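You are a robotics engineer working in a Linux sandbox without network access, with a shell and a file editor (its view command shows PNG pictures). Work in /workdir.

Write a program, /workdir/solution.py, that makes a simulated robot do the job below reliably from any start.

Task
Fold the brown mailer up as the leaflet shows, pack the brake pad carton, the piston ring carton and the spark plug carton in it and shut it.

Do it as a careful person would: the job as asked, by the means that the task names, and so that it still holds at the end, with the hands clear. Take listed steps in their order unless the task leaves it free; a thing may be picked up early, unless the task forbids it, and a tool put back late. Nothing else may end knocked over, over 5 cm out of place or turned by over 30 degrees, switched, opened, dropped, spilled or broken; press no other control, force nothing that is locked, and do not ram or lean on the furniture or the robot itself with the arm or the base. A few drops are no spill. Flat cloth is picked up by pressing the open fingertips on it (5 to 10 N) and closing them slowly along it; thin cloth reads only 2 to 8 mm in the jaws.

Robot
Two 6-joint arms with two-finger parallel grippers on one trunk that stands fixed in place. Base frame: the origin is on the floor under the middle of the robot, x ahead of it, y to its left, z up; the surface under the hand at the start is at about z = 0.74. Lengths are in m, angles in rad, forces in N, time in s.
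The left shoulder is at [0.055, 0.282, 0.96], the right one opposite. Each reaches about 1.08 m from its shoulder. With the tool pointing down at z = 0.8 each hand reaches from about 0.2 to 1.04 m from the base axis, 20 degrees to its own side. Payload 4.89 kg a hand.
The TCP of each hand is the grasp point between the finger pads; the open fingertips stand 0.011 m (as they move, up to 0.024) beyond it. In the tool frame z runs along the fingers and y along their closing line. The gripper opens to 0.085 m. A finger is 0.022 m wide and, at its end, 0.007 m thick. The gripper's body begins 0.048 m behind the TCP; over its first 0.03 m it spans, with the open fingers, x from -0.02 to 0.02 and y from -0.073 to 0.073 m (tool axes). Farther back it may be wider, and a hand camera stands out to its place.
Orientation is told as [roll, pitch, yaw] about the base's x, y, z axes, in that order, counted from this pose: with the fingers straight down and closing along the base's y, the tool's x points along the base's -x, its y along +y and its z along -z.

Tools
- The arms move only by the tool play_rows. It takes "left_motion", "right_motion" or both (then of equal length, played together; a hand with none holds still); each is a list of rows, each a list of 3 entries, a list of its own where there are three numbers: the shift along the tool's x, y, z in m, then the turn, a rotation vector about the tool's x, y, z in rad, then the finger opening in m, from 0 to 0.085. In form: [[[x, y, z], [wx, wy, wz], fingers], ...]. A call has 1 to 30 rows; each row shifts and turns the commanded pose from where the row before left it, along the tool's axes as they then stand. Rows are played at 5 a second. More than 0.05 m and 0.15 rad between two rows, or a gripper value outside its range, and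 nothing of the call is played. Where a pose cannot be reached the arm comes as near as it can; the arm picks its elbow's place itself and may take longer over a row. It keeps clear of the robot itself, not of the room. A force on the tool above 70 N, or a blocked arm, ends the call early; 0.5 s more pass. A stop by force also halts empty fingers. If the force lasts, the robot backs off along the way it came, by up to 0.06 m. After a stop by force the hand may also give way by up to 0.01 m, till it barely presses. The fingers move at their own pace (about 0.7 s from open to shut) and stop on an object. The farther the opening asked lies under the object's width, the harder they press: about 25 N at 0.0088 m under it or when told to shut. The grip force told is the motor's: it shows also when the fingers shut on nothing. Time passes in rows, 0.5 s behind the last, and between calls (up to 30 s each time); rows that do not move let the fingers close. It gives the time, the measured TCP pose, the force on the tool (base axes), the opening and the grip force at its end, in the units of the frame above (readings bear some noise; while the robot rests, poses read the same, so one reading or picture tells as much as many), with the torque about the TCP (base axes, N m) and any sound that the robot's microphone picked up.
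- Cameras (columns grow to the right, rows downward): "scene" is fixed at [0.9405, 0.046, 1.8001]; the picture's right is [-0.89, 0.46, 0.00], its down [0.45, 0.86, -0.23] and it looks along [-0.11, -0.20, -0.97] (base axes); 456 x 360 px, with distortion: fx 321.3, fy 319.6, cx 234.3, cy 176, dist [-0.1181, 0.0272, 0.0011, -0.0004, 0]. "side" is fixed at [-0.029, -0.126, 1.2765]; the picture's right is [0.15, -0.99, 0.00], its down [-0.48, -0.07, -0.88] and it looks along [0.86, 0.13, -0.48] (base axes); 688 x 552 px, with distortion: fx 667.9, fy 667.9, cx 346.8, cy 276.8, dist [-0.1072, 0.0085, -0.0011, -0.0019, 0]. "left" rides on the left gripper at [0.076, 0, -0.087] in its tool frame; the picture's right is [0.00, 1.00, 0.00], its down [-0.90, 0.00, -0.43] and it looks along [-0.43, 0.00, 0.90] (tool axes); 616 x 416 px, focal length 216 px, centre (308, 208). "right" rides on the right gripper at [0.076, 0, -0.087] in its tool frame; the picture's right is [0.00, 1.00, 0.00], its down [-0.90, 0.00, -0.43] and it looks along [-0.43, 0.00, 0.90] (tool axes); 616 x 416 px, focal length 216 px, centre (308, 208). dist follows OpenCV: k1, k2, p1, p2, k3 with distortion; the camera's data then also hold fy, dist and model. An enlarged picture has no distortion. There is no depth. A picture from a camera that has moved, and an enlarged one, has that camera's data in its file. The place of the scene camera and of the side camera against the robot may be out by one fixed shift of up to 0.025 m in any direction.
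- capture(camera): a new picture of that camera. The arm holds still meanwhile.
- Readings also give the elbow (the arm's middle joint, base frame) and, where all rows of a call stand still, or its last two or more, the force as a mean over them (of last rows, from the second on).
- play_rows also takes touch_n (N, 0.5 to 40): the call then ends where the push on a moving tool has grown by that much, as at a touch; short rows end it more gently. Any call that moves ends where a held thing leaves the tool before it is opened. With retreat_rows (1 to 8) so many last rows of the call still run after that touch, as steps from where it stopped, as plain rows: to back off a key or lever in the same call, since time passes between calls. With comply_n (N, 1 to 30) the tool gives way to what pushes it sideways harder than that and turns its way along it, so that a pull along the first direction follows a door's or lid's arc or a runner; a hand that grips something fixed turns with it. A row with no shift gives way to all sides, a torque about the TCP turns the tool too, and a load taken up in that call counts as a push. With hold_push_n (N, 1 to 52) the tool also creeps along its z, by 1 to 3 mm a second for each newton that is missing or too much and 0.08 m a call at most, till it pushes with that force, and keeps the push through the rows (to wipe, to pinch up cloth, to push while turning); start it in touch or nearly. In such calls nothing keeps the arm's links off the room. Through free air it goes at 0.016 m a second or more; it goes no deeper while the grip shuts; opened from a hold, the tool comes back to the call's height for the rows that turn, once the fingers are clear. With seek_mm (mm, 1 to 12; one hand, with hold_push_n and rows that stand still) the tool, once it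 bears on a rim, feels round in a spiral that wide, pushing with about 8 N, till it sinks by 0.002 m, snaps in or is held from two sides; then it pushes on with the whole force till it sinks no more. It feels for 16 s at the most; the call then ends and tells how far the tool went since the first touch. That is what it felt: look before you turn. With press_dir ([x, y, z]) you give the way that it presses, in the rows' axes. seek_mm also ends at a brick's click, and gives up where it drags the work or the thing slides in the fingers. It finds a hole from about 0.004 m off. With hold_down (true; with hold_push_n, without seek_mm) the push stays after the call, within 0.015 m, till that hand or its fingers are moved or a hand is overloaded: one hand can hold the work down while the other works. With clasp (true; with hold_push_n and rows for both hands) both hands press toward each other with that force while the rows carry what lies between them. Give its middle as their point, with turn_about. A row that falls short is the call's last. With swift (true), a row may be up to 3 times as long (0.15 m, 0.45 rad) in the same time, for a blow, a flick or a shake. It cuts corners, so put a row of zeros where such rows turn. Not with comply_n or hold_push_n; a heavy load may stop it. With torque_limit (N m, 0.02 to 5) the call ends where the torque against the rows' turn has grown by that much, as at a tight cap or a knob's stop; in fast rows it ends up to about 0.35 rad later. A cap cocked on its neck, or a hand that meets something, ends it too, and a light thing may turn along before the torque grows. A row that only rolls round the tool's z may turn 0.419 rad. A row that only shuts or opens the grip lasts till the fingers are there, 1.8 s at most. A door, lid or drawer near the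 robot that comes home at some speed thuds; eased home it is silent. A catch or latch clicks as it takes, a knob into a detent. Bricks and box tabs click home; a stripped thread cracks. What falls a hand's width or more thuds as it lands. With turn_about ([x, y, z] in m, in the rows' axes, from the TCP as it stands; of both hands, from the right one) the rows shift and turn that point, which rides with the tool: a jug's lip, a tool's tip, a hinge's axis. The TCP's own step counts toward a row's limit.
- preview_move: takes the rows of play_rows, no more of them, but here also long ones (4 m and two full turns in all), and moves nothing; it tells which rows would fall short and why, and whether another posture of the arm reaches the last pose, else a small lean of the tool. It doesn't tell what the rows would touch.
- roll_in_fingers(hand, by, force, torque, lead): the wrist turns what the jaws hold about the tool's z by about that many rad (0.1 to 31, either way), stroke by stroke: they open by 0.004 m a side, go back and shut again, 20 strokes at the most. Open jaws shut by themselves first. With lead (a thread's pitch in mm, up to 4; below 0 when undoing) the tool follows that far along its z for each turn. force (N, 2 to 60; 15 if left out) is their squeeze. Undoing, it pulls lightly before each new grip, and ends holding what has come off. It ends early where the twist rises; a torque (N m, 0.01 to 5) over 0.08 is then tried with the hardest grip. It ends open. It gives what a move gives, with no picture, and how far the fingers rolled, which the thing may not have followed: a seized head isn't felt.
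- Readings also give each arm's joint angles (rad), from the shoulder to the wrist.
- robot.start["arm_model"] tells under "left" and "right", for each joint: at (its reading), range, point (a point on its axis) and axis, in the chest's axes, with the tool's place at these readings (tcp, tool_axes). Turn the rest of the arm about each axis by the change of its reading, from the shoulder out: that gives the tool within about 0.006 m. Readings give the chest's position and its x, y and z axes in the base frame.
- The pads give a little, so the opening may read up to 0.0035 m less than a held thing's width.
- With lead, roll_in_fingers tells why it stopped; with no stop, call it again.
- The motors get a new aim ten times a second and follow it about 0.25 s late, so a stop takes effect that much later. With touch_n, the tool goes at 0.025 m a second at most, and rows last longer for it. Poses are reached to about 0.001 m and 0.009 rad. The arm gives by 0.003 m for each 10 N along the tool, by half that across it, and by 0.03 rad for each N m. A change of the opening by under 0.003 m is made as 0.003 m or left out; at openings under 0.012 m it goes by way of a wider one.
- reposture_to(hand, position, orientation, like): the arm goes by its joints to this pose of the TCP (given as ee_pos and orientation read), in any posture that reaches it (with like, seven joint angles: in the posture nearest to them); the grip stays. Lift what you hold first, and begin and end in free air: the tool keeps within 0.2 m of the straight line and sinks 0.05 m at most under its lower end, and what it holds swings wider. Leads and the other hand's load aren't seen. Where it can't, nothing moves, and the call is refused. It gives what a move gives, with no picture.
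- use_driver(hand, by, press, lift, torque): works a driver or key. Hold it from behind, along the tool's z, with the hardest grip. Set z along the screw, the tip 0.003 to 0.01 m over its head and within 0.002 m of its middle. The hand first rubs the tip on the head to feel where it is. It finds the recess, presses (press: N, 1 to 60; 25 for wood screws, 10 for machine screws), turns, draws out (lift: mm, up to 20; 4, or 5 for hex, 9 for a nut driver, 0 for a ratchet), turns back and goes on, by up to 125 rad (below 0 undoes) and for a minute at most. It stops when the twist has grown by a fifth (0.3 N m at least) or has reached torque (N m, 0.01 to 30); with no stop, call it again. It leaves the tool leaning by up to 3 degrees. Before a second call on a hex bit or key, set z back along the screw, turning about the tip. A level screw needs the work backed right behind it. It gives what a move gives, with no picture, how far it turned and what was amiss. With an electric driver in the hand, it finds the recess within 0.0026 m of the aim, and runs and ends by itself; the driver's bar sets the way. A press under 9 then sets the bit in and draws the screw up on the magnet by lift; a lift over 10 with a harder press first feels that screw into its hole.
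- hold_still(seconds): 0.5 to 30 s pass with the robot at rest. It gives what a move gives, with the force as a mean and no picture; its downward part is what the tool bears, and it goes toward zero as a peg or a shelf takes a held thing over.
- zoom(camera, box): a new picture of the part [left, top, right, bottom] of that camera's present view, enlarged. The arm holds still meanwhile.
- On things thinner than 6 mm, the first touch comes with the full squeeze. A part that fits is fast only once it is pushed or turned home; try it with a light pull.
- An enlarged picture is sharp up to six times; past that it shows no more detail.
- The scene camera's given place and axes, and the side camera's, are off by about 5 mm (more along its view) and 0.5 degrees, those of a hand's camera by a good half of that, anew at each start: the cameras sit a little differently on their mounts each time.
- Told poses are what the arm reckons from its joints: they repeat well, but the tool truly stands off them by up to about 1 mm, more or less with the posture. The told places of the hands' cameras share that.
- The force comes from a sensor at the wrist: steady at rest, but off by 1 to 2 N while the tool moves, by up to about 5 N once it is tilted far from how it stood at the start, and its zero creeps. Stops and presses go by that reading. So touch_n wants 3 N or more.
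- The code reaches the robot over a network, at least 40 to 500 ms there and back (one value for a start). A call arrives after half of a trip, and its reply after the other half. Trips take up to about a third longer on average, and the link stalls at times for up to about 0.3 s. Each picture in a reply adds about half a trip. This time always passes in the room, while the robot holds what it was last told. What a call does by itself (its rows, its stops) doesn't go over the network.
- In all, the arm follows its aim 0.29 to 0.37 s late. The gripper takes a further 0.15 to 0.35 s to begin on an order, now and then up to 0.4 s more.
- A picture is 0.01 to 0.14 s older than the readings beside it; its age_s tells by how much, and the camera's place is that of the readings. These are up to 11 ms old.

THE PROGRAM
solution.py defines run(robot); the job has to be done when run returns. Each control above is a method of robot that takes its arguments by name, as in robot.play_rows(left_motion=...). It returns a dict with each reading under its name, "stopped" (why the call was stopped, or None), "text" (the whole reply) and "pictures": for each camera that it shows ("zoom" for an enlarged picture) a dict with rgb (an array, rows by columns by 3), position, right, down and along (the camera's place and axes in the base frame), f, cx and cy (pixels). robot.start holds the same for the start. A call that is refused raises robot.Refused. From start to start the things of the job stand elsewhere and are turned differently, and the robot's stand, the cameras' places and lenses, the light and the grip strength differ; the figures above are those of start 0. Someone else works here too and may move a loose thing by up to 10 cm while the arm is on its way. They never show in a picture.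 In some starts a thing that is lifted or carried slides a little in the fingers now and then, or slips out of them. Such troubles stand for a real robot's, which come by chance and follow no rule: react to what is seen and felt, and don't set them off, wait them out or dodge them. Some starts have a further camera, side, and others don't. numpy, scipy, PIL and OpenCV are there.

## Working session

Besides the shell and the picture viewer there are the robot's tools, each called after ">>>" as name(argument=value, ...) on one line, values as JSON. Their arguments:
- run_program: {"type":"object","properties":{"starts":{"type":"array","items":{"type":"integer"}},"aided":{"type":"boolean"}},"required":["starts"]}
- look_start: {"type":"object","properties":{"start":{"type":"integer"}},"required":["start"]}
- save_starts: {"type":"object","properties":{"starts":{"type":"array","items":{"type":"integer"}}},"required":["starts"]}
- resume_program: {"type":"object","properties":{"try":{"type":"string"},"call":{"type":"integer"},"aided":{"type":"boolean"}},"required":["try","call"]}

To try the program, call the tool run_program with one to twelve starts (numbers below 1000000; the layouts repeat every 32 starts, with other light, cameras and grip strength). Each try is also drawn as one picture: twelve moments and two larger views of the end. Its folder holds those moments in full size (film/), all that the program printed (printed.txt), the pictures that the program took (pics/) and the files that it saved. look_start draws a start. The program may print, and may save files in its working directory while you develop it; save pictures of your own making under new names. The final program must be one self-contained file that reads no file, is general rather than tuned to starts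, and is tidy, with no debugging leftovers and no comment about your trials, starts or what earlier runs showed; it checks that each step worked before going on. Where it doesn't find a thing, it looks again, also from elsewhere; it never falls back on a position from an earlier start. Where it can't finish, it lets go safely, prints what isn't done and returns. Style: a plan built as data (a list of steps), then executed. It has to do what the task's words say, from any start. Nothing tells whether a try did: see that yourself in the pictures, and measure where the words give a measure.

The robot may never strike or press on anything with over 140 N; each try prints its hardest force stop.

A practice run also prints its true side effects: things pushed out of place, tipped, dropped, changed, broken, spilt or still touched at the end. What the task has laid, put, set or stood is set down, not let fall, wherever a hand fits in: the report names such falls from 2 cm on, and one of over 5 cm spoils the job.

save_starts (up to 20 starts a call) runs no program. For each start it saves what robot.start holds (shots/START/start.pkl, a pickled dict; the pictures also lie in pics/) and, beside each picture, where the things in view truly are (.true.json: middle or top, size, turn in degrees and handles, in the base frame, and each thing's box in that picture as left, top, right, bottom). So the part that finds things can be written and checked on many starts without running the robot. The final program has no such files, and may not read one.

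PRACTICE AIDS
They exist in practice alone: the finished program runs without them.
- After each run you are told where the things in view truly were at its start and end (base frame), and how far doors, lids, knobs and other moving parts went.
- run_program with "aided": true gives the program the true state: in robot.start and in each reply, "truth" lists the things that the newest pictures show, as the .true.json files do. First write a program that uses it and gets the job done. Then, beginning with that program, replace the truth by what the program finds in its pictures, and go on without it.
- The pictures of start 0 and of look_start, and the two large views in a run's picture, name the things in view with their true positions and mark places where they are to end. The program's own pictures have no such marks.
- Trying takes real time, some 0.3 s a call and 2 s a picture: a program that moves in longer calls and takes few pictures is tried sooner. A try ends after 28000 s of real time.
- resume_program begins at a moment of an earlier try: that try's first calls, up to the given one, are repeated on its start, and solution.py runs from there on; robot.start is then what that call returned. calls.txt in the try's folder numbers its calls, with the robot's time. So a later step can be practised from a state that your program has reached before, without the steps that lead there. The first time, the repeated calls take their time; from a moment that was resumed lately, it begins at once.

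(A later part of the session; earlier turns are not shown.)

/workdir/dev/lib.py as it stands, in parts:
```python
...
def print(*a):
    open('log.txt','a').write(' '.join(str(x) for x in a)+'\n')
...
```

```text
truly, at the end (base frame, m): brown mailer middle [0.606, -0.082, 0.741], turned -48.0 degrees; brake pad carton middle [0.574, -0.041, 0.754], turned -139.0 degrees; brown mailer inside top [0.609, -0.079, 0.743], turned -48.0 degrees; piston ring carton middle [0.643, -0.12, 0.752], turned -48.0 degrees; spark plug carton middle [0.608, -0.083, 0.755], turned 42.0 degrees; brown mailer left wall top middle [0.543, -0.01, 0.794], turned to 91.4 degrees (shut 90.0, open 0.0); brown mailer right wall top middle [0.67, -0.153, 0.794], turned to 90.7 degrees (shut 90.0, open 0.0); brown mailer left back ear middle [0.567, 0.011, 0.766], turned to 89.5 degrees (shut 90.0, open 0.0); brown mailer right back ear middle [0.694, -0.131, 0.766], turned to 89.5 degrees (shut 90.0, open 0.0); brown mailer left outer wall middle [0.541, -0.008, 0.768], turned to 89.5 degrees (shut 90.0, open 0.0); brown mailer right outer wall middle [0.672, -0.155, 0.768], turned to 89.5 degrees (shut 90.0, open 0.0); brown mailer left inner wall middle [0.545, -0.013, 0.768], turned to 87.9 degrees (shut 90.0, open 0.0); brown mailer left lid wing middle [0.548, -0.017, 0.773], turned to 90.0 degrees (shut 90.0, open 0.0); brown mailer right inner wall middle [0.667, -0.15, 0.768], turned to 88.6 degrees (shut 90.0, open 0.0); brown mailer right lid wing middle [0.664, -0.147, 0.773], turned to 90.1 degrees (shut 90.0, open 0.0); brown mailer left front ear middle [0.518, -0.033, 0.767], turned to 89.5 degrees (shut 90.0, open 0.0)
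truly, parts that move: brown mailer right lid wing turns from 90 (shut) to 0 (open) degrees: 0 at the start, 0 to 172 on the way, 90.1 at the end; brown mailer left lid wing turns from 90 (shut) to 0 (open) degrees: 0 at the start, 0 to 172 on the way, 90 at the end; brown mailer tuck flap turns from 90 (shut) to 0 (open) degrees: -0 at the start, -0.1 to 116.2 on the way, 88.5 at the end; brown mailer left back ear turns from 90 (shut) to 0 (open) degrees: 0 at the start, -64.7 to 161.5 on the way, 89.5 at the end; brown mailer right back ear turns from 90 (shut) to 0 (open) degrees: 0 at the start, -64.7 to 161.8 on the way, 89.5 at the end; brown mailer lid turns from 90 (shut) to 0 (open) degrees: -0 at the start, -6.5 to 91 on the way, 91 at the end; brown mailer left inner wall turns from 90 (shut) to 0 (open) degrees: 0 at the start, 0 to 108.8 on the way, 87.9 at the end; brown mailer left wall top turns from 90 (shut) to 0 (open) degrees: 0 at the start, 0 to 97 on the way, 91.4 at the end
The mailer is folded, packed and shut.

start 1054: the program ran to its end; ended at 548 s after 278 calls; force stops 0; side effects: none; picture: runs/069_start1054/film.png
truly, at the start (base frame, m): brown mailer middle [0.77, -0.094, 0.742], turned -52.0 degrees; brake pad carton middle [0.623, 0.278, 0.751], turned -91.0 degrees; brown mailer inside top [0.773, -0.092, 0.743], turned -52.0 degrees; piston ring carton middle [0.845, 0.239, 0.749], turned -5.0 degrees; spark plug carton middle [1.026, -0.235, 0.752], turned -133.0 degrees; brown mailer front wall middle [0.703, -0.146, 0.741], turned to 0.0 degrees (shut 90.0, open 0.0); brown mailer right front ear middle [0.777, -0.241, 0.741], turned to -0.0 degrees (shut 90.0, open 0.0); brown mailer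 left front ear middle [0.63, -0.05, 0.742], turned to 0.0 degrees (shut 90.0, open 0.0); brown mailer left inner wall middle [0.658, 0.052, 0.742], turned to 0.0 degrees (shut 90.0, open 0.0); brown mailer right outer wall middle [0.846, -0.193, 0.742], turned to 0.0 degrees (shut 90.0, open 0.0); brown mailer left outer wall middle [0.694, 0.005, 0.742], turned to 0.0 degrees (shut 90.0, open 0.0); brown mailer left wall top middle [0.676, 0.029, 0.742], turned to -0.0 degrees (shut 90.0, open 0.0); brown mailer right wall top middle [0.865, -0.217, 0.742], turned to -0.0 degrees (shut 90.0, open 0.0); brown mailer right inner wall middle [0.883, -0.24, 0.742], turned to -0.0 degrees (shut 90.0, open 0.0); brown mailer back wall middle [0.838, -0.042, 0.742], turned to -0.0 degrees (shut 90.0, open 0.0); brown mailer left back ear middle [0.763, 0.053, 0.742], turned to 0.0 degrees (shut 90.0, open 0.0)
truly, at the end (base frame, m): brown mailer middle [0.609, -0.012, 0.741], turned -45.0 degrees; brake pad carton middle [0.572, 0.029, 0.754], turned 44.0 degrees; brown mailer inside top [0.612, -0.009, 0.743], turned -45.0 degrees; piston ring carton middle [0.646, -0.044, 0.752], turned 45.0 degrees; spark plug carton middle [0.608, -0.009, 0.755], turned -134.0 degrees; brown mailer right wall top middle [0.676, -0.08, 0.794], turned to 91.0 degrees (shut 90.0, open 0.0); brown mailer left wall top middle [0.542, 0.055, 0.794], turned to 91.1 degrees (shut 90.0, open 0.0); brown mailer right back ear middle [0.699, -0.057, 0.766], turned to 89.5 degrees (shut 90.0, open 0.0); brown mailer left back ear middle [0.565, 0.078, 0.766], turned to 89.5 degrees (shut 90.0, open 0.0); brown mailer right outer wall middle [0.678, -0.082, 0.768], turned to 89.5 degrees (shut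 90.0, open 0.0); brown mailer left outer wall middle [0.539, 0.058, 0.768], turned to 89.5 degrees (shut 90.0, open 0.0); brown mailer right lid wing middle [0.67, -0.075, 0.773], turned to 88.8 degrees (shut 90.0, open 0.0); brown mailer right inner wall middle [0.673, -0.077, 0.768], turned to 88.2 degrees (shut 90.0, open 0.0); brown mailer left inner wall middle [0.544, 0.053, 0.768], turned to 88.1 degrees (shut 90.0, open 0.0); brown mailer left lid wing middle [0.547, 0.049, 0.773], turned to 90.0 degrees (shut 90.0, open 0.0); brown mailer right front ear middle [0.652, -0.103, 0.767], turned to 89.5 degrees (shut 90.0, open 0.0)
truly, parts that move: brown mailer front wall turns from 90 (shut) to 0 (open) degrees: 0 at the start, -2.8 to 134.2 on the way, 89.1 at the end; brown mailer right front ear turns from 90 (shut) to 0 (open) degrees: -0 at the start, -0.3 to 164.9 on the way, 89.5 at the end; brown mailer left front ear turns from 90 (shut) to 0 (open) degrees: 0 at the start, -0.3 to 172 on the way, 89.5 at the end; brown mailer left inner wall turns from 90 (shut) to 0 (open) degrees: 0 at the start, 0 to 108.2 on the way, 88.1 at the end; brown mailer right outer wall turns from 90 (shut) to 0 (open) degrees: 0 at the start, 0 to 90.5 on the way, 89.5 at the end; brown mailer left outer wall turns from 90 (shut) to 0 (open) degrees: 0 at the start, -0.1 to 90.5 on the way, 89.5 at the end; brown mailer left wall top turns from 90 (shut) to 0 (open) degrees: -0 at the start, -0 to 98.4 on the way, 91.1 at the end; brown mailer right wall top turns from 90 (shut) to 0 (open) degrees: -0 at the start, -0.7 to 98.5 on the way, 91 at the end
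The mailer is folded, packed and shut.

start 1044: the program ran to its end; ended at 563 s after 275 calls; force stops 0; side effects: none; picture: runs/069_start1044/film.png
truly, at the start (base frame, m): brown mailer middle [0.694, -0.12, 0.741], turned -107.0 degrees; brake pad carton middle [0.605, 0.134, 0.751], turned 108.0 degrees; brown mailer inside top [0.698, -0.121, 0.743], turned -107.0 degrees; piston ring carton middle [0.501, 0.09, 0.749], turned 167.0 degrees; spark plug carton middle [1.043, -0.361, 0.752], turned 142.0 degrees; brown mailer right front ear middle [0.578, -0.211, 0.741], turned to -0.0 degrees (shut 90.0, open 0.0); brown mailer left front ear middle [0.649, 0.02, 0.741], turned to -0.0 degrees (shut 90.0, open 0.0); brown mailer right wall top middle [0.649, -0.268, 0.741], turned to -0.0 degrees (shut 90.0, open 0.0); brown mailer right inner wall middle [0.64, -0.296, 0.741], turned to -0.0 degrees (shut 90.0, open 0.0); brown mailer right outer wall middle [0.658, -0.24, 0.741], turned to -0.0 degrees (shut 90.0, open 0.0); brown mailer front wall middle [0.612, -0.095, 0.741], turned to 0.0 degrees (shut 90.0, open 0.0); brown mailer left inner wall middle [0.748, 0.056, 0.741], turned to 0.0 degrees (shut 90.0, open 0.0); brown mailer left wall top middle [0.739, 0.028, 0.741], turned to 0.0 degrees (shut 90.0, open 0.0); brown mailer left outer wall middle [0.73, 0.0, 0.741], turned to -0.0 degrees (shut 90.0, open 0.0); brown mailer right back ear middle [0.739, -0.26, 0.741], turned to 0.0 degrees (shut 90.0, open 0.0); brown mailer back wall middle [0.776, -0.145, 0.741], turned to -0.0 degrees (shut 90.0, open 0.0)
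truly, at the end (base frame, m): brown mailer middle [0.623, -0.174, 0.741], turned -49.0 degrees; brake pad carton middle [0.592, -0.139, 0.754], turned -135.0 degrees; brown mailer inside top [0.626, -0.171, 0.743], turned -49.0 degrees; piston ring carton middle [0.659, -0.211, 0.752], turned -137.0 degrees; spark plug carton middle [0.625, -0.171, 0.755], turned -138.0 degrees; brown mailer right wall top middle [0.686, -0.245, 0.794], turned to 92.4 degrees (shut 90.0, open 0.0); brown mailer left wall top middle [0.561, -0.102, 0.795], turned to 87.3 degrees (shut 90.0, open 0.0); brown mailer right back ear middle [0.71, -0.224, 0.766], turned to 89.5 degrees (shut 90.0, open 0.0); brown mailer left back ear middle [0.585, -0.081, 0.766], turned to 89.5 degrees (shut 90.0, open 0.0); brown mailer right outer wall middle [0.688, -0.248, 0.768], turned to 89.5 degrees (shut 90.0, open 0.0); brown mailer left outer wall middle [0.559, -0.099, 0.768], turned to 89.5 degrees (shut 90.0, open 0.0); brown mailer right inner wall middle [0.684, -0.243, 0.768], turned to 86.8 degrees (shut 90.0, open 0.0); brown mailer right lid wing middle [0.68, -0.24, 0.773], turned to 90.1 degrees (shut 90.0, open 0.0); brown mailer left inner wall middle [0.563, -0.105, 0.769], turned to 91.9 degrees (shut 90.0, open 0.0); brown mailer left lid wing middle [0.566, -0.108, 0.773], turned to 89.9 degrees (shut 90.0, open 0.0); brown mailer right front ear middle [0.661, -0.267, 0.767], turned to 89.5 degrees (shut 90.0, open 0.0)
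truly, parts that move: brown mailer right front ear turns from 90 (shut) to 0 (open) degrees: -0 at the start, -1.4 to 165.5 on the way, 89.5 at the end; brown mailer left front ear turns from 90 (shut) to 0 (open) degrees: -0 at the start, -1.4 to 172 on the way, 89.5 at the end; brown mailer right wall top turns from 90 (shut) to 0 (open) degrees: -0 at the start, -0.7 to 99.2 on the way, 92.4 at the end; brown mailer right inner wall turns from 90 (shut) to 0 (open) degrees: -0 at the start, -0 to 107.8 on the way, 86.8 at the end; brown mailer right outer wall turns from 90 (shut) to 0 (open) degrees: -0 at the start, -0.1 to 90.5 on the way, 89.5 at the end; brown mailer front wall turns from 90 (shut) to 0 (open) degrees: 0 at the start, -2.9 to 134.9 on the way, 89.1 at the end; brown mailer left inner wall turns from 90 (shut) to 0 (open) degrees: 0 at the start, 0 to 109.6 on the way, 91.9 at the end; brown mailer left wall top turns from 90 (shut) to 0 (open) degrees: 0 at the start, 0 to 96.6 on the way, 87.3 at the end
The mailer is folded, packed and shut.

start 1024: the program ran to its end; ended at 597 s after 277 calls; force stops 0; side effects: none; picture: runs/069_start1024/film.png
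truly, at the start (base frame, m): brown mailer middle [0.65, -0.071, 0.741], turned -64.0 degrees; brake pad carton middle [0.593, 0.181, 0.751], turned 7.0 degrees; brown mailer inside top [0.653, -0.07, 0.743], turned -64.0 degrees; piston ring carton middle [0.832, 0.18, 0.749], turned -100.0 degrees; spark plug carton middle [0.953, -0.205, 0.752], turned 57.0 degrees; brown mailer right front ear middle [0.626, -0.217, 0.741], turned to -0.0 degrees (shut 90.0, open 0.0); brown mailer right inner wall middle [0.729, -0.237, 0.741], turned to 0.0 degrees (shut 90.0, open 0.0); brown mailer right wall top middle [0.716, -0.211, 0.741], turned to 0.0 degrees (shut 90.0, open 0.0); brown mailer right outer wall middle [0.704, -0.184, 0.741], turned to -0.0 degrees (shut 90.0, open 0.0); brown mailer left inner wall middle [0.57, 0.095, 0.741], turned to 0.0 degrees (shut 90.0, open 0.0); brown mailer front wall middle [0.573, -0.108, 0.741], turned to 0.0 degrees (shut 90.0, open 0.0); brown mailer left wall top middle [0.583, 0.068, 0.741], turned to 0.0 degrees (shut 90.0, open 0.0); brown mailer left outer wall middle [0.596, 0.041, 0.741], turned to -0.0 degrees (shut 90.0, open 0.0); brown mailer left back ear middle [0.673, 0.074, 0.741], turned to 0.0 degrees (shut 90.0, open 0.0); brown mailer right back ear middle [0.778, -0.144, 0.741], turned to 0.0 degrees (shut 90.0, open 0.0); brown mailer left front ear middle [0.521, 0.001, 0.741], turned to -0.0 degrees (shut 90.0, open 0.0)
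truly, at the end (base frame, m): brown mailer middle [0.597, -0.079, 0.741], turned -44.0 degrees; brake pad carton middle [0.559, -0.037, 0.754], turned 45.0 degrees; brown mailer inside top [0.6, -0.076, 0.743], turned -44.0 degrees; piston ring carton middle [0.635, -0.111, 0.752], turned -43.0 degrees; spark plug carton middle [0.597, -0.076, 0.755], turned 46.0 degrees; brown mailer right wall top middle [0.666, -0.144, 0.794], turned to 93.3 degrees (shut 90.0, open 0.0); brown mailer left wall top middle [0.528, -0.013, 0.795], turned to 88.7 degrees (shut 90.0, open 0.0); brown mailer right back ear middle [0.688, -0.121, 0.766], turned to 89.5 degrees (shut 90.0, open 0.0); brown mailer left back ear middle [0.551, 0.011, 0.766], turned to 89.5 degrees (shut 90.0, open 0.0); brown mailer right outer wall middle [0.668, -0.147, 0.768], turned to 89.5 degrees (shut 90.0, open 0.0); brown mailer left outer wall middle [0.526, -0.011, 0.768], turned to 89.5 degrees (shut 90.0, open 0.0); brown mailer right inner wall middle [0.663, -0.142, 0.768], turned to 86.0 degrees (shut 90.0, open 0.0); brown mailer right lid wing middle [0.66, -0.139, 0.773], turned to 90.0 degrees (shut 90.0, open 0.0); brown mailer left inner wall middle [0.531, -0.015, 0.769], turned to 90.5 degrees (shut 90.0, open 0.0); brown mailer left lid wing middle [0.534, -0.019, 0.773], turned to 90.5 degrees (shut 90.0, open 0.0); brown mailer right front ear middle [0.643, -0.168, 0.767], turned to 89.5 degrees (shut 90.0, open 0.0)
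truly, parts that move: brown mailer right front ear turns from 90 (shut) to 0 (open) degrees: -0 at the start, -0.6 to 166.3 on the way, 89.5 at the end; brown mailer right inner wall turns from 90 (shut) to 0 (open) degrees: 0 at the start, 0 to 108.2 on the way, 86 at the end; brown mailer right wall top turns from 90 (shut) to 0 (open) degrees: 0 at the start, -0.7 to 99 on the way, 93.3 at the end; brown mailer right outer wall turns from 90 (shut) to 0 (open) degrees: -0 at the start, -0.1 to 90.5 on the way, 89.5 at the end; brown mailer left inner wall turns from 90 (shut) to 0 (open) degrees: 0 at the start, 0 to 108.3 on the way, 90.5 at the end; brown mailer front wall turns from 90 (shut) to 0 (open) degrees: 0 at the start, -3 to 134.4 on the way, 89.2 at the end; brown mailer left wall top turns from 90 (shut) to 0 (open) degrees: 0 at the start, 0 to 98 on the way, 88.7 at the end; brown mailer left outer wall turns from 90 (shut) to 0 (open) degrees: -0 at the start, -0 to 90.5 on the way, 89.5 at the end
The mailer is folded, packed and shut.

start 1028: the program ran to its end; ended at 622 s after 262 calls; force stops 0; side effects: none; picture: runs/069_start1028/film.png
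truly, at the start (base frame, m): brown mailer middle [0.633, -0.188, 0.741], turned -47.0 degrees; brake pad carton middle [0.471, 0.099, 0.751], turned 166.0 degrees; brown mailer inside top [0.636, -0.185, 0.743], turned -47.0 degrees; piston ring carton middle [0.753, 0.129, 0.749], turned 156.0 degrees; spark plug carton middle [0.861, -0.26, 0.752], turned -55.0 degrees; brown mailer front wall middle [0.571, -0.247, 0.741], turned to 0.0 degrees (shut 90.0, open 0.0); brown mailer right front ear middle [0.655, -0.334, 0.741], turned to -0.0 degrees (shut 90.0, open 0.0); brown mailer left back ear middle [0.611, -0.043, 0.741], turned to 0.0 degrees (shut 90.0, open 0.0); brown mailer left inner wall middle [0.507, -0.054, 0.741], turned to 0.0 degrees (shut 90.0, open 0.0); brown mailer left lid wing middle [0.684, 0.007, 0.741], turned to 0.0 degrees (shut 90.0, open 0.0); brown mailer left wall top middle [0.527, -0.076, 0.741], turned to 0.0 degrees (shut 90.0, open 0.0); brown mailer right outer wall middle [0.719, -0.279, 0.741], turned to -0.0 degrees (shut 90.0, open 0.0); brown mailer left outer wall middle [0.547, -0.097, 0.741], turned to -0.0 degrees (shut 90.0, open 0.0); brown mailer right wall top middle [0.74, -0.301, 0.741], turned to 0.0 degrees (shut 90.0, open 0.0); brown mailer left front ear middle [0.489, -0.158, 0.741], turned to -0.0 degrees (shut 90.0, open 0.0); brown mailer right inner wall middle [0.76, -0.322, 0.741], turned to 0.0 degrees (shut 90.0, open 0.0)
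truly, at the end (base frame, m): brown mailer middle [0.61, -0.221, 0.741], turned -48.0 degrees; brake pad carton middle [0.578, -0.181, 0.754], turned -138.0 degrees; brown mailer inside top [0.613, -0.219, 0.743], turned -48.0 degrees; piston ring carton middle [0.644, -0.254, 0.752], turned 134.0 degrees; spark plug carton middle [0.609, -0.217, 0.755], turned -138.0 degrees; brown mailer right wall top middle [0.673, -0.292, 0.794], turned to 91.4 degrees (shut 90.0, open 0.0); brown mailer left wall top middle [0.546, -0.15, 0.795], turned to 89.4 degrees (shut 90.0, open 0.0); brown mailer right back ear middle [0.697, -0.271, 0.766], turned to 89.5 degrees (shut 90.0, open 0.0); brown mailer left back ear middle [0.571, -0.129, 0.766], turned to 89.5 degrees (shut 90.0, open 0.0); brown mailer right outer wall middle [0.675, -0.295, 0.768], turned to 89.5 degrees (shut 90.0, open 0.0); brown mailer left outer wall middle [0.544, -0.148, 0.768], turned to 89.5 degrees (shut 90.0, open 0.0); brown mailer right inner wall middle [0.67, -0.29, 0.768], turned to 87.8 degrees (shut 90.0, open 0.0); brown mailer right lid wing middle [0.667, -0.286, 0.773], turned to 91.6 degrees (shut 90.0, open 0.0); brown mailer left inner wall middle [0.549, -0.153, 0.769], turned to 89.8 degrees (shut 90.0, open 0.0); brown mailer left lid wing middle [0.552, -0.157, 0.773], turned to 91.4 degrees (shut 90.0, open 0.0); brown mailer right front ear middle [0.648, -0.315, 0.767], turned to 89.5 degrees (shut 90.0, open 0.0)
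truly, parts that move: brown mailer front wall turns from 90 (shut) to 0 (open) degrees: 0 at the start, -3 to 135.1 on the way, 89.2 at the end; brown mailer right front ear turns from 90 (shut) to 0 (open) degrees: -0 at the start, -1.6 to 163.2 on the way, 89.5 at the end; brown mailer left back ear turns from 90 (shut) to 0 (open) degrees: 0 at the start, -55.3 to 163.4 on the way, 89.5 at the end; brown mailer left inner wall turns from 90 (shut) to 0 (open) degrees: 0 at the start, 0 to 109.6 on the way, 89.8 at the end; brown mailer left lid wing turns from 90 (shut) to 0 (open) degrees: 0 at the start, 0 to 172 on the way, 91.4 at the end; brown mailer left wall top turns from 90 (shut) to 0 (open) degrees: 0 at the start, 0 to 98.4 on the way, 89.4 at the end; brown mailer right outer wall turns from 90 (shut) to 0 (open) degrees: -0 at the start, -0 to 90.5 on the way, 89.5 at the end; brown mailer left outer wall turns from 90 (shut) to 0 (open) degrees: -0 at the start, -0 to 90.5 on the way, 89.5 at the end
The mailer is folded, packed and shut.

start 1029: the program ran to its end; ended at 591 s after 289 calls; force stops 0; side effects: none; picture: runs/069_start1029/film.png
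truly, at the start (base frame, m): brown mailer middle [0.751, 0.013, 0.741], turned -20.0 degrees; brake pad carton middle [0.46, 0.119, 0.751], turned 93.0 degrees; brown mailer inside top [0.752, 0.017, 0.743], turned -20.0 degrees; piston ring carton middle [0.601, 0.266, 0.749], turned 61.0 degrees; spark plug carton middle [0.884, -0.31, 0.752], turned 70.0 degrees; brown mailer left lid wing middle [0.711, 0.21, 0.741], turned to 0.0 degrees (shut 90.0, open 0.0); brown mailer tuck flap middle [0.838, 0.247, 0.741], turned to -0.0 degrees (shut 90.0, open 0.0); brown mailer lid middle [0.81, 0.172, 0.741], turned to -0.0 degrees (shut 90.0, open 0.0); brown mailer left front ear middle [0.608, -0.024, 0.741], turned to -0.0 degrees (shut 90.0, open 0.0); brown mailer left back ear middle [0.667, 0.134, 0.741], turned to 0.0 degrees (shut 90.0, open 0.0); brown mailer front wall middle [0.721, -0.067, 0.741], turned to 0.0 degrees (shut 90.0, open 0.0)
truly, at the end (base frame, m): brown mailer middle [0.639, -0.112, 0.741], turned -47.0 degrees; brake pad carton middle [0.607, -0.07, 0.754], turned -137.0 degrees; brown mailer inside top [0.642, -0.109, 0.743], turned -47.0 degrees; piston ring carton middle [0.675, -0.142, 0.752], turned 44.0 degrees; spark plug carton middle [0.637, -0.108, 0.755], turned 43.0 degrees; brown mailer left wall top middle [0.574, -0.042, 0.794], turned to 90.7 degrees (shut 90.0, open 0.0); brown mailer right wall top middle [0.704, -0.181, 0.794], turned to 93.2 degrees (shut 90.0, open 0.0); brown mailer left back ear middle [0.598, -0.02, 0.766], turned to 89.5 degrees (shut 90.0, open 0.0); brown mailer left outer wall middle [0.572, -0.039, 0.768], turned to 89.5 degrees (shut 90.0, open 0.0); brown mailer right outer wall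 middle [0.706, -0.184, 0.768], turned to 89.5 degrees (shut 90.0, open 0.0); brown mailer left inner wall middle [0.577, -0.045, 0.768], turned to 88.5 degrees (shut 90.0, open 0.0); brown mailer left lid wing middle [0.579, -0.048, 0.773], turned to 90.5 degrees (shut 90.0, open 0.0); brown mailer right inner wall middle [0.701, -0.178, 0.768], turned to 86.0 degrees (shut 90.0, open 0.0); brown mailer right lid wing middle [0.698, -0.176, 0.773], turned to 90.1 degrees (shut 90.0, open 0.0); brown mailer left front ear middle [0.55, -0.065, 0.767], turned to 89.5 degrees (shut 90.0, open 0.0); brown mailer right front ear middle [0.679, -0.204, 0.767], turned to 89.5 degrees (shut 90.0, open 0.0)
truly, parts that move: brown mailer left lid wing turns from 90 (shut) to 0 (open) degrees: 0 at the start, 0 to 172 on the way, 90.5 at the end; brown mailer tuck flap turns from 90 (shut) to 0 (open) degrees: -0 at the start, -0.1 to 116.4 on the way, 88.5 at the end; brown mailer lid turns from 90 (shut) to 0 (open) degrees: -0 at the start, -6.7 to 91 on the way, 91 at the end; brown mailer left front ear turns from 90 (shut) to 0 (open) degrees: -0 at the start, -2.3 to 172 on the way, 89.5 at the end; brown mailer left back ear turns from 90 (shut) to 0 (open) degrees: 0 at the start, -62.5 to 163.9 on the way, 89.5 at the end; brown mailer front wall turns from 90 (shut) to 0 (open) degrees: 0 at the start, -3 to 135.6 on the way, 89.2 at the end; brown mailer left inner wall turns from 90 (shut) to 0 (open) degrees: 0 at the start, 0 to 109.5 on the way, 88.5 at the end; brown mailer left wall top turns from 90 (shut) to 0 (open) degrees: 0 at the start, 0 to 94.2 on the way, 90.7 at the end
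The mailer is folded, packed and shut.

start 1037: the program ran to its end; ended at 620 s after 272 calls; force stops 0; side effects: none; picture: runs/069_start1037/film.png
truly, at the start (base frame, m): brown mailer middle [0.77, -0.047, 0.741], turned -45.0 degrees; brake pad carton middle [0.56, 0.174, 0.751], turned -88.0 degrees; brown mailer inside top [0.773, -0.044, 0.743], turned -45.0 degrees; piston ring carton middle [0.737, 0.234, 0.749], turned 24.0 degrees; spark plug carton middle [0.96, -0.347, 0.752], turned -93.0 degrees; brown mailer right front ear middle [0.796, -0.192, 0.741], turned to -0.0 degrees (shut 90.0, open 0.0); brown mailer left inner wall middle [0.64, 0.084, 0.741], turned to 0.0 degrees (shut 90.0, open 0.0); brown mailer front wall middle [0.71, -0.107, 0.741], turned to 0.0 degrees (shut 90.0, open 0.0); brown mailer left wall top middle [0.661, 0.063, 0.741], turned to 0.0 degrees (shut 90.0, open 0.0); brown mailer right wall top middle [0.88, -0.157, 0.741], turned to 0.0 degrees (shut 90.0, open 0.0); brown mailer right outer wall middle [0.859, -0.135, 0.741], turned to -0.0 degrees (shut 90.0, open 0.0); brown mailer right inner wall middle [0.9, -0.177, 0.741], turned to 0.0 degrees (shut 90.0, open 0.0); brown mailer left outer wall middle [0.682, 0.042, 0.741], turned to -0.0 degrees (shut 90.0, open 0.0); brown mailer left front ear middle [0.625, -0.021, 0.741], turned to -0.0 degrees (shut 90.0, open 0.0); brown mailer left back ear middle [0.745, 0.098, 0.741], turned to 0.0 degrees (shut 90.0, open 0.0); brown mailer right back ear middle [0.915, -0.073, 0.741], turned to 0.0 degrees (shut 90.0, open 0.0)
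truly, at the end (base frame, m): brown mailer middle [0.606, -0.078, 0.741], turned -45.0 degrees; brake pad carton middle [0.572, -0.039, 0.754], turned 45.0 degrees; brown mailer inside top [0.609, -0.076, 0.743], turned -45.0 degrees; piston ring carton middle [0.643, -0.112, 0.752], turned 135.0 degrees; spark plug carton middle [0.606, -0.075, 0.755], turned -135.0 degrees; brown mailer right wall top middle [0.673, -0.146, 0.794], turned to 91.5 degrees (shut 90.0, open 0.0); brown mailer left wall top middle [0.539, -0.011, 0.794], turned to 90.8 degrees (shut 90.0, open 0.0); brown mailer right back ear middle [0.696, -0.123, 0.766], turned to 89.5 degrees (shut 90.0, open 0.0); brown mailer left back ear middle [0.562, 0.012, 0.766], turned to 89.5 degrees (shut 90.0, open 0.0); brown mailer right outer wall middle [0.675, -0.148, 0.768], turned to 89.5 degrees (shut 90.0, open 0.0); brown mailer left outer wall middle [0.537, -0.008, 0.768], turned to 89.5 degrees (shut 90.0, open 0.0); brown mailer right inner wall middle [0.67, -0.143, 0.768], turned to 87.7 degrees (shut 90.0, open 0.0); brown mailer right lid wing middle [0.667, -0.141, 0.773], turned to 89.9 degrees (shut 90.0, open 0.0); brown mailer left inner wall middle [0.542, -0.013, 0.768], turned to 88.5 degrees (shut 90.0, open 0.0); brown mailer left lid wing middle [0.545, -0.017, 0.773], turned to 91.4 degrees (shut 90.0, open 0.0); brown mailer right front ear middle [0.649, -0.17, 0.767], turned to 89.5 degrees (shut 90.0, open 0.0)
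truly, parts that move: brown mailer right front ear turns from 90 (shut) to 0 (open) degrees: -0 at the start, -1.4 to 165.2 on the way, 89.5 at the end; brown mailer left inner wall turns from 90 (shut) to 0 (open) degrees: 0 at the start, 0 to 109.7 on the way, 88.5 at the end; brown mailer front wall turns from 90 (shut) to 0 (open) degrees: 0 at the start, -3.1 to 134.9 on the way, 89.1 at the end; brown mailer left wall top turns from 90 (shut) to 0 (open) degrees: 0 at the start, 0 to 98.1 on the way, 90.8 at the end; brown mailer right wall top turns from 90 (shut) to 0 (open) degrees: 0 at the start, -0.7 to 98.8 on the way, 91.5 at the end; brown mailer right outer wall turns from 90 (shut) to 0 (open) degrees: -0 at the start, -0 to 90.5 on the way, 89.5 at the end; brown mailer right inner wall turns from 90 (shut) to 0 (open) degrees: 0 at the start, 0 to 107.5 on the way, 87.7 at the end; brown mailer left outer wall turns from 90 (shut) to 0 (open) degrees: -0 at the start, -0 to 90.5 on the way, 89.5 at the end
The mailer is folded, packed and shut.
```

View /workdir/runs/069_start1051/film.png

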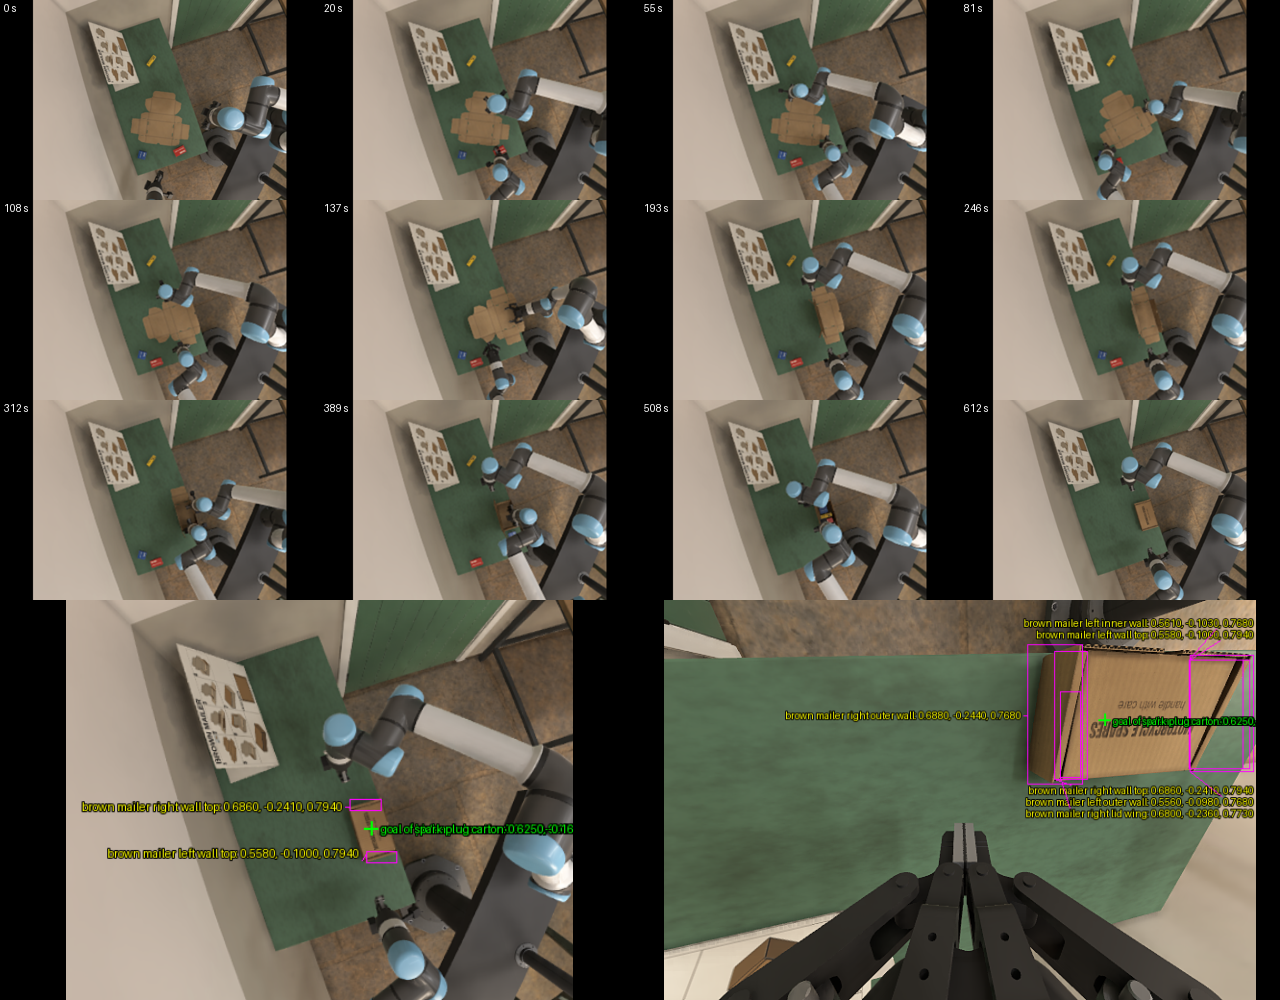

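```bash
cd /workdir && ls runs/069_start1051 runs/069_start1051/film; ls runs/069_start1051/pics | grep png | tail -50 | tr '\n' ' '; echo; head -5 runs/069_start1051/calls.txt; for d in runs/069_*; do echo $d slips=$(grep -c -i "left the tool" $d/calls.txt) thud=$(grep -c -i thud $d/calls.txt); done
```

```text
runs/069_start1051:
calls.txt
film
film.png
pics
printed.txt
solution.py

runs/069_start1051/film:
00_0s.png
01_20s.png
02_55s.png
03_81s.png
04_108s.png
05_137s.png
06_193s.png
07_246s.png
08_312s.png
09_389s.png
10_508s.png
11_612s.png
058_left.png 059_right.png 062_left.png 063_right.png 073_left.png 074_right.png 076_left.png 077_right.png 095_left.png 096_right.png 108_left.png 109_right.png 122_left.png 123_right.png 136_left.png 137_right.png 150_left.png 151_right.png 178_left.png 179_right.png 199_left.png 200_right.png 203_left.png 212_left.png 213_right.png 216_left.png 218_left.png 219_right.png 221_left.png 232_left.png 238_left.png 241_left.png 242_right.png 244_left.png 255_left.png 261_left.png 263_left.png 264_right.png 266_right.png 277_right.png 279_left.png 280_right.png 289_left.png 290_right.png 299_left.png 300_right.png 315_left.png 316_right.png 333_left.png 334_right.png 
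1 0.1 s capture
2 5.4 s play_rows
3 5.5 s capture
4 5.6 s capture
5 12.9 s play_rows
runs/069_start1024 slips=0 thud=0
runs/069_start1026 slips=0 thud=0
runs/069_start1028 slips=0 thud=0
runs/069_start1029 slips=0 thud=0
runs/069_start1030 slips=0 thud=0
runs/069_start1037 slips=0 thud=0
runs/069_start1044 slips=0 thud=0
runs/069_start1045 slips=0 thud=0
runs/069_start1048 slips=0 thud=0
runs/069_start1051 slips=0 thud=0
runs/069_start1052 slips=0 thud=0
runs/069_start1054 slips=0 thud=0
```

```bash
cd /workdir && cat > tmp/last_inside.py <<'EOF'
import glob,os,re
from PIL import Image, ImageDraw
tiles=[]
for d in sorted(glob.glob('runs/069_*')):
    fs=sorted(glob.glob(d+'/pics/*.png'))
    n=[(int(os.path.basename(f)[:3]),os.path.basename(f)[4:-4],f) for f in fs]
    nums={k for k,_,_ in n}
    singles=[(k,c,f) for k,c,f in n if k-1 not in nums and k+1 not in nums]
    print(d,[f'{k}{c[0]}' for k,c,f in singles])
    im=Image.open(singles[-1][2]).convert('RGB').resize((462,312)); ImageDraw.Draw(im).text((5,5),d[-4:],fill=(255,255,0)); tiles.append(im)
W=Image.new('RGB',(462*3,312*4))
for i,t in enumerate(tiles): W.paste(t,(462*(i%3),312*(i//3)))
W.save('tmp/last_inside_069.png')
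EOF
python3 tmp/last_inside.py; tail -4 runs/069_start1052/calls.txt; cut -d' ' -f4- runs/069_*/calls.txt | sort | uniq -c
```

```text
runs/069_start1024 ['12l', '14l', '31l', '47l', '49r', '206l', '218l', '224l', '230l', '232l', '243l', '249l', '254r', '265r']
runs/069_start1026 ['12l', '204l', '215l', '222l', '227l', '238l', '244l', '246l', '248r', '250r', '261r', '331l', '333r']
runs/069_start1028 ['12r', '14r', '179l', '191l', '197l', '204l', '210l', '216l', '226l', '233l', '238r', '249r']
runs/069_start1029 ['12l', '44r', '201l', '212l', '219l', '225l', '231l', '242l', '248l', '253r', '264r']
runs/069_start1030 ['12l', '14l', '31l', '216l', '227l', '233l', '239l', '250l', '256l', '261r', '272r']
runs/069_start1037 ['12l', '29l', '95l', '97r', '203l', '214l', '221l', '226l', '237l', '244l', '249r', '260r']
runs/069_start1044 ['12l', '44l', '205l', '215l', '222l', '227l', '229l', '240l', '247l', '252r', '263r']
runs/069_start1045 ['12l', '29l', '57l', '59r', '219l', '229l', '236l', '241l', '252l', '259l', '264r', '275r']
runs/069_start1048 ['12l', '24l', '26r', '204l', '215l', '222l', '227l', '229l', '240l', '247l', '252r', '263r']
runs/069_start1051 ['12l', '203l', '216l', '221l', '232l', '238l', '244l', '255l', '261l', '266r', '277r']
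runs/069_start1052 ['12l', '28l', '215l', '228l', '233l', '244l', '250l', '256l', '267l', '273l', '278r', '291l', '296r', '308l', '313r', '323r']
runs/069_start1054 ['12l', '28l', '189l', '201l', '208l', '213l', '224l', '230l', '236r', '248l', '254r', '264r']
332 647.5 s play_rows
333 652.1 s play_rows
334 652.2 s capture
335 652.3 s capture
    733 capture
   2676 play_rows
```

View /workdir/tmp/last_inside_069.png

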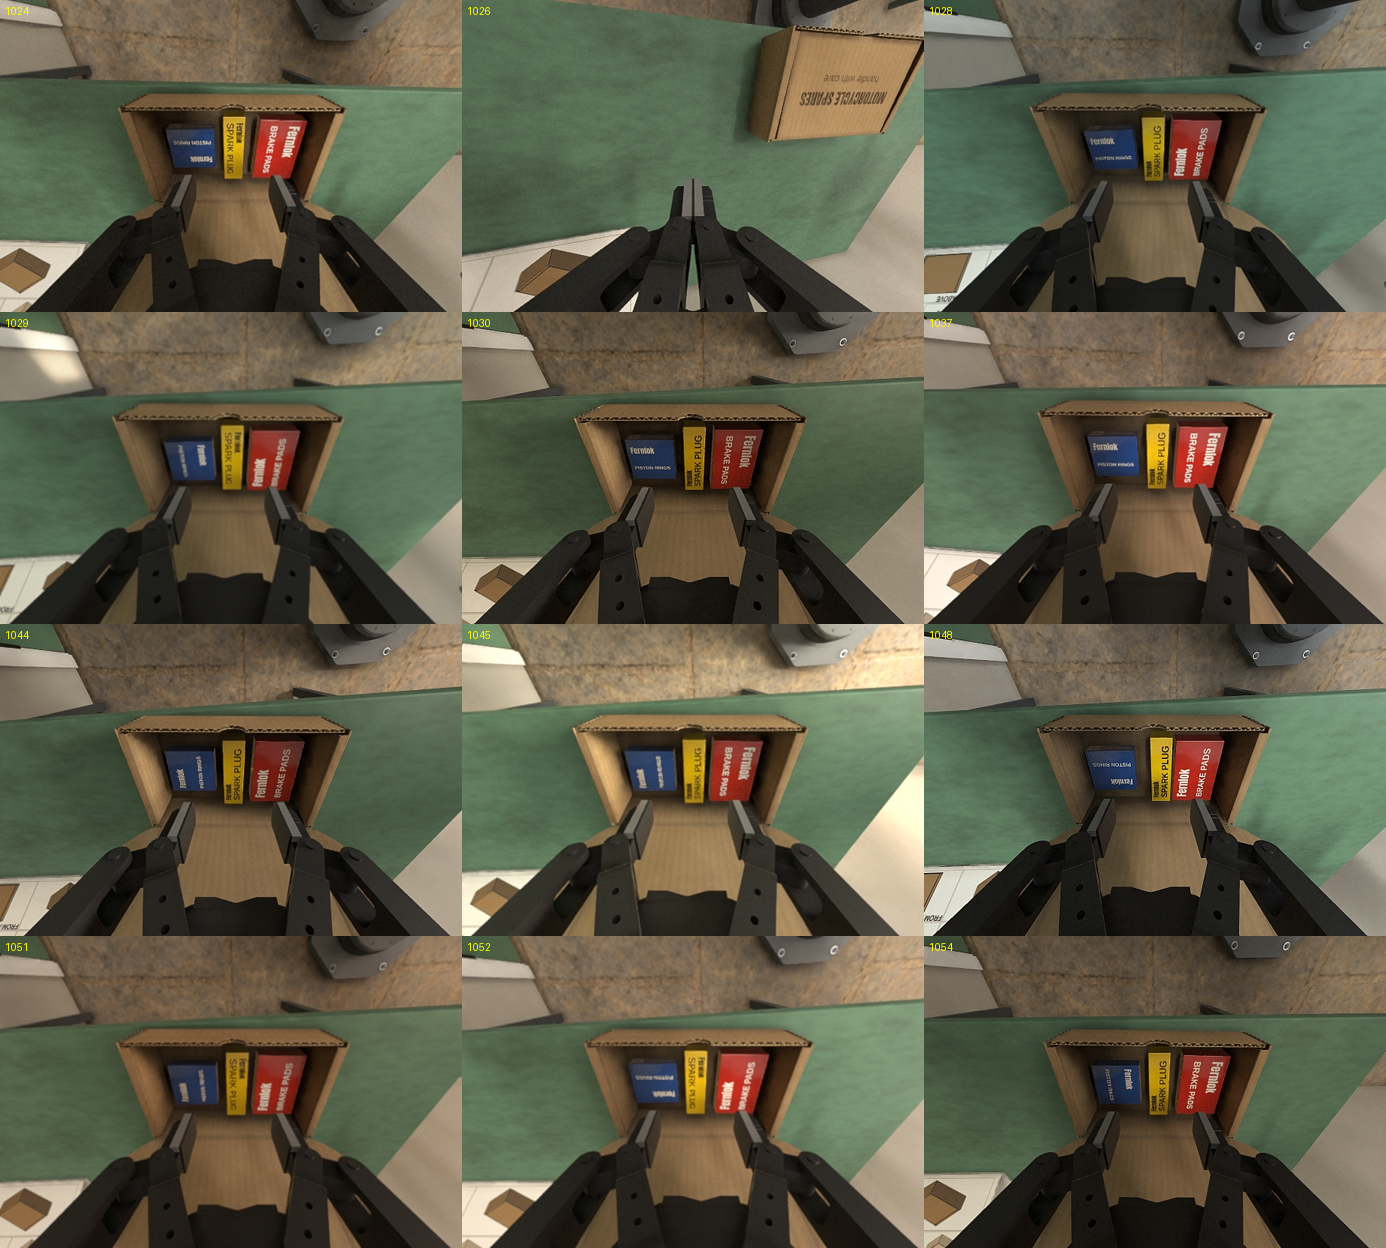

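```bash
cd /workdir && cat > tmp/retry.py <<'EOF'
import glob,os,sys
from PIL import Image, ImageDraw
def sheet(d,ks,out):
    t=[]
    for k in ks:
        f=glob.glob(f'runs/{d}/pics/{k:03d}_*.png')
        if f:
            im=Image.open(f[0]).convert('RGB').resize((400,270)); ImageDraw.Draw(im).text((5,5),d[-4:]+' '+os.path.basename(f[0]),fill=(255,255,0)); t.append(im)
    W=Image.new('RGB',(400*4,270*((len(t)+3)//4)))
    for i,x in enumerate(t): W.paste(x,(400*(i%4),270*(i//4)))
    W.save(out)
sheet('069_start1052',[215,228,230,233,244,250,256,267,278,291,293,294,296,308,310,311,313,323],'tmp/r1052.png')
sheet('069_start1054',range(230,266),'tmp/r1054.png')
EOF
python3 tmp/retry.py; ls runs/069_start1052/pics | grep png | tr '\n' ' ' | tail -c 900; echo; sed -n 180,290p runs/069_start1052/calls.txt | awk '{printf "%s:%s%s ",$1,$2,substr($4,1,1)}'; echo; cat runs/069_start1052/printed.txt; ls runs/069_start1052/pics | grep -v png | head -3; cat runs/069_start1052/pics/215_left.json
```

```text
6_right.png 057_left.png 058_right.png 061_left.png 062_right.png 074_left.png 075_right.png 077_left.png 078_right.png 088_left.png 089_right.png 092_left.png 093_right.png 109_left.png 110_right.png 122_left.png 123_right.png 136_left.png 137_right.png 150_left.png 151_right.png 163_left.png 164_right.png 191_left.png 192_right.png 212_left.png 213_right.png 215_left.png 225_left.png 226_right.png 228_left.png 230_left.png 231_right.png 233_left.png 244_left.png 250_left.png 253_left.png 254_right.png 256_left.png 267_left.png 273_left.png 275_left.png 276_right.png 278_right.png 288_left.png 289_right.png 291_left.png 293_left.png 294_right.png 296_right.png 304_left.png 305_right.png 308_left.png 310_left.png 311_right.png 313_right.png 323_right.png 325_left.png 326_right.png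 335_left.png 336_right.png 345_left.png 346_right.png 361_left.png 362_right.png 380_left.png 381_right.png 
180:381.9p 181:383.4p 182:384.8p 183:386.1p 184:388.8p 185:390.3p 186:391.9p 187:393.6p 188:393.7c 189:393.8c 190:397.4p 191:397.5c 192:401.1p 193:401.2c 194:401.3c 195:404.2p 196:404.2c 197:405.5p 198:407.1p 199:408.4p 200:409.8p 201:413.3p 202:415.6p 203:417.3p 204:419.1p 205:420.2p 206:420.3c 207:422.9p 208:424.4p 209:428.8p 210:430.0p 211:431.8p 212:431.9c 213:435.5p 214:435.6c 215:435.7c 216:439.6p 217:439.7c 218:441.8p 219:443.5p 220:444.8p 221:446.2p 222:451.7p 223:453.9p 224:455.5p 225:457.2p 226:459.0p 227:459.1c 228:462.4p 229:463.8p 230:466.5p 231:467.7p 232:469.5p 233:469.6c 234:473.3p 235:473.4c 236:473.5c 237:476.7p 238:476.8c 239:477.9p 240:479.3p 241:480.7p 242:482.0p 243:484.1p 244:485.6p 245:487.2p 246:488.9p 247:489.0c 248:489.1c 249:492.8p 250:492.8c 251:495.8p 252:495.9c 253:496.0c 254:498.9p 255:499.0c 256:500.3p 257:501.7p 258:503.0p 259:504.3p 260:505.8p 261:507.4p 262:509.3p 263:509.4c 264:509.5c 265:513.2p 266:513.3c 267:517.0p 268:517.0c 269:517.1c 270:520.1p 271:520.1c 272:521.4p 273:522.7p 274:524.1p 275:525.4p 276:529.6p 277:531.7p 278:533.5p 279:535.0p 280:536.1p 281:536.2c 282:540.0p 283:540.1c 284:540.2c 285:545.3p 286:547.5p 287:550.7p 288:553.8p 289:555.6p 290:557.3p 
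The mailer is folded, packed and shut.
000_left.json
000_right.json
000_scene.json
{"position": [0.5125, 0.2191, 0.884], "right": [-0.7039, 0.7103, -0.004], "down": [0.5901, 0.5878, 0.5535], "along": [0.3955, 0.3872, -0.8329], "f": 216.3, "cx": 308.0, "cy": 208.0, "age_s": 0.04}
```

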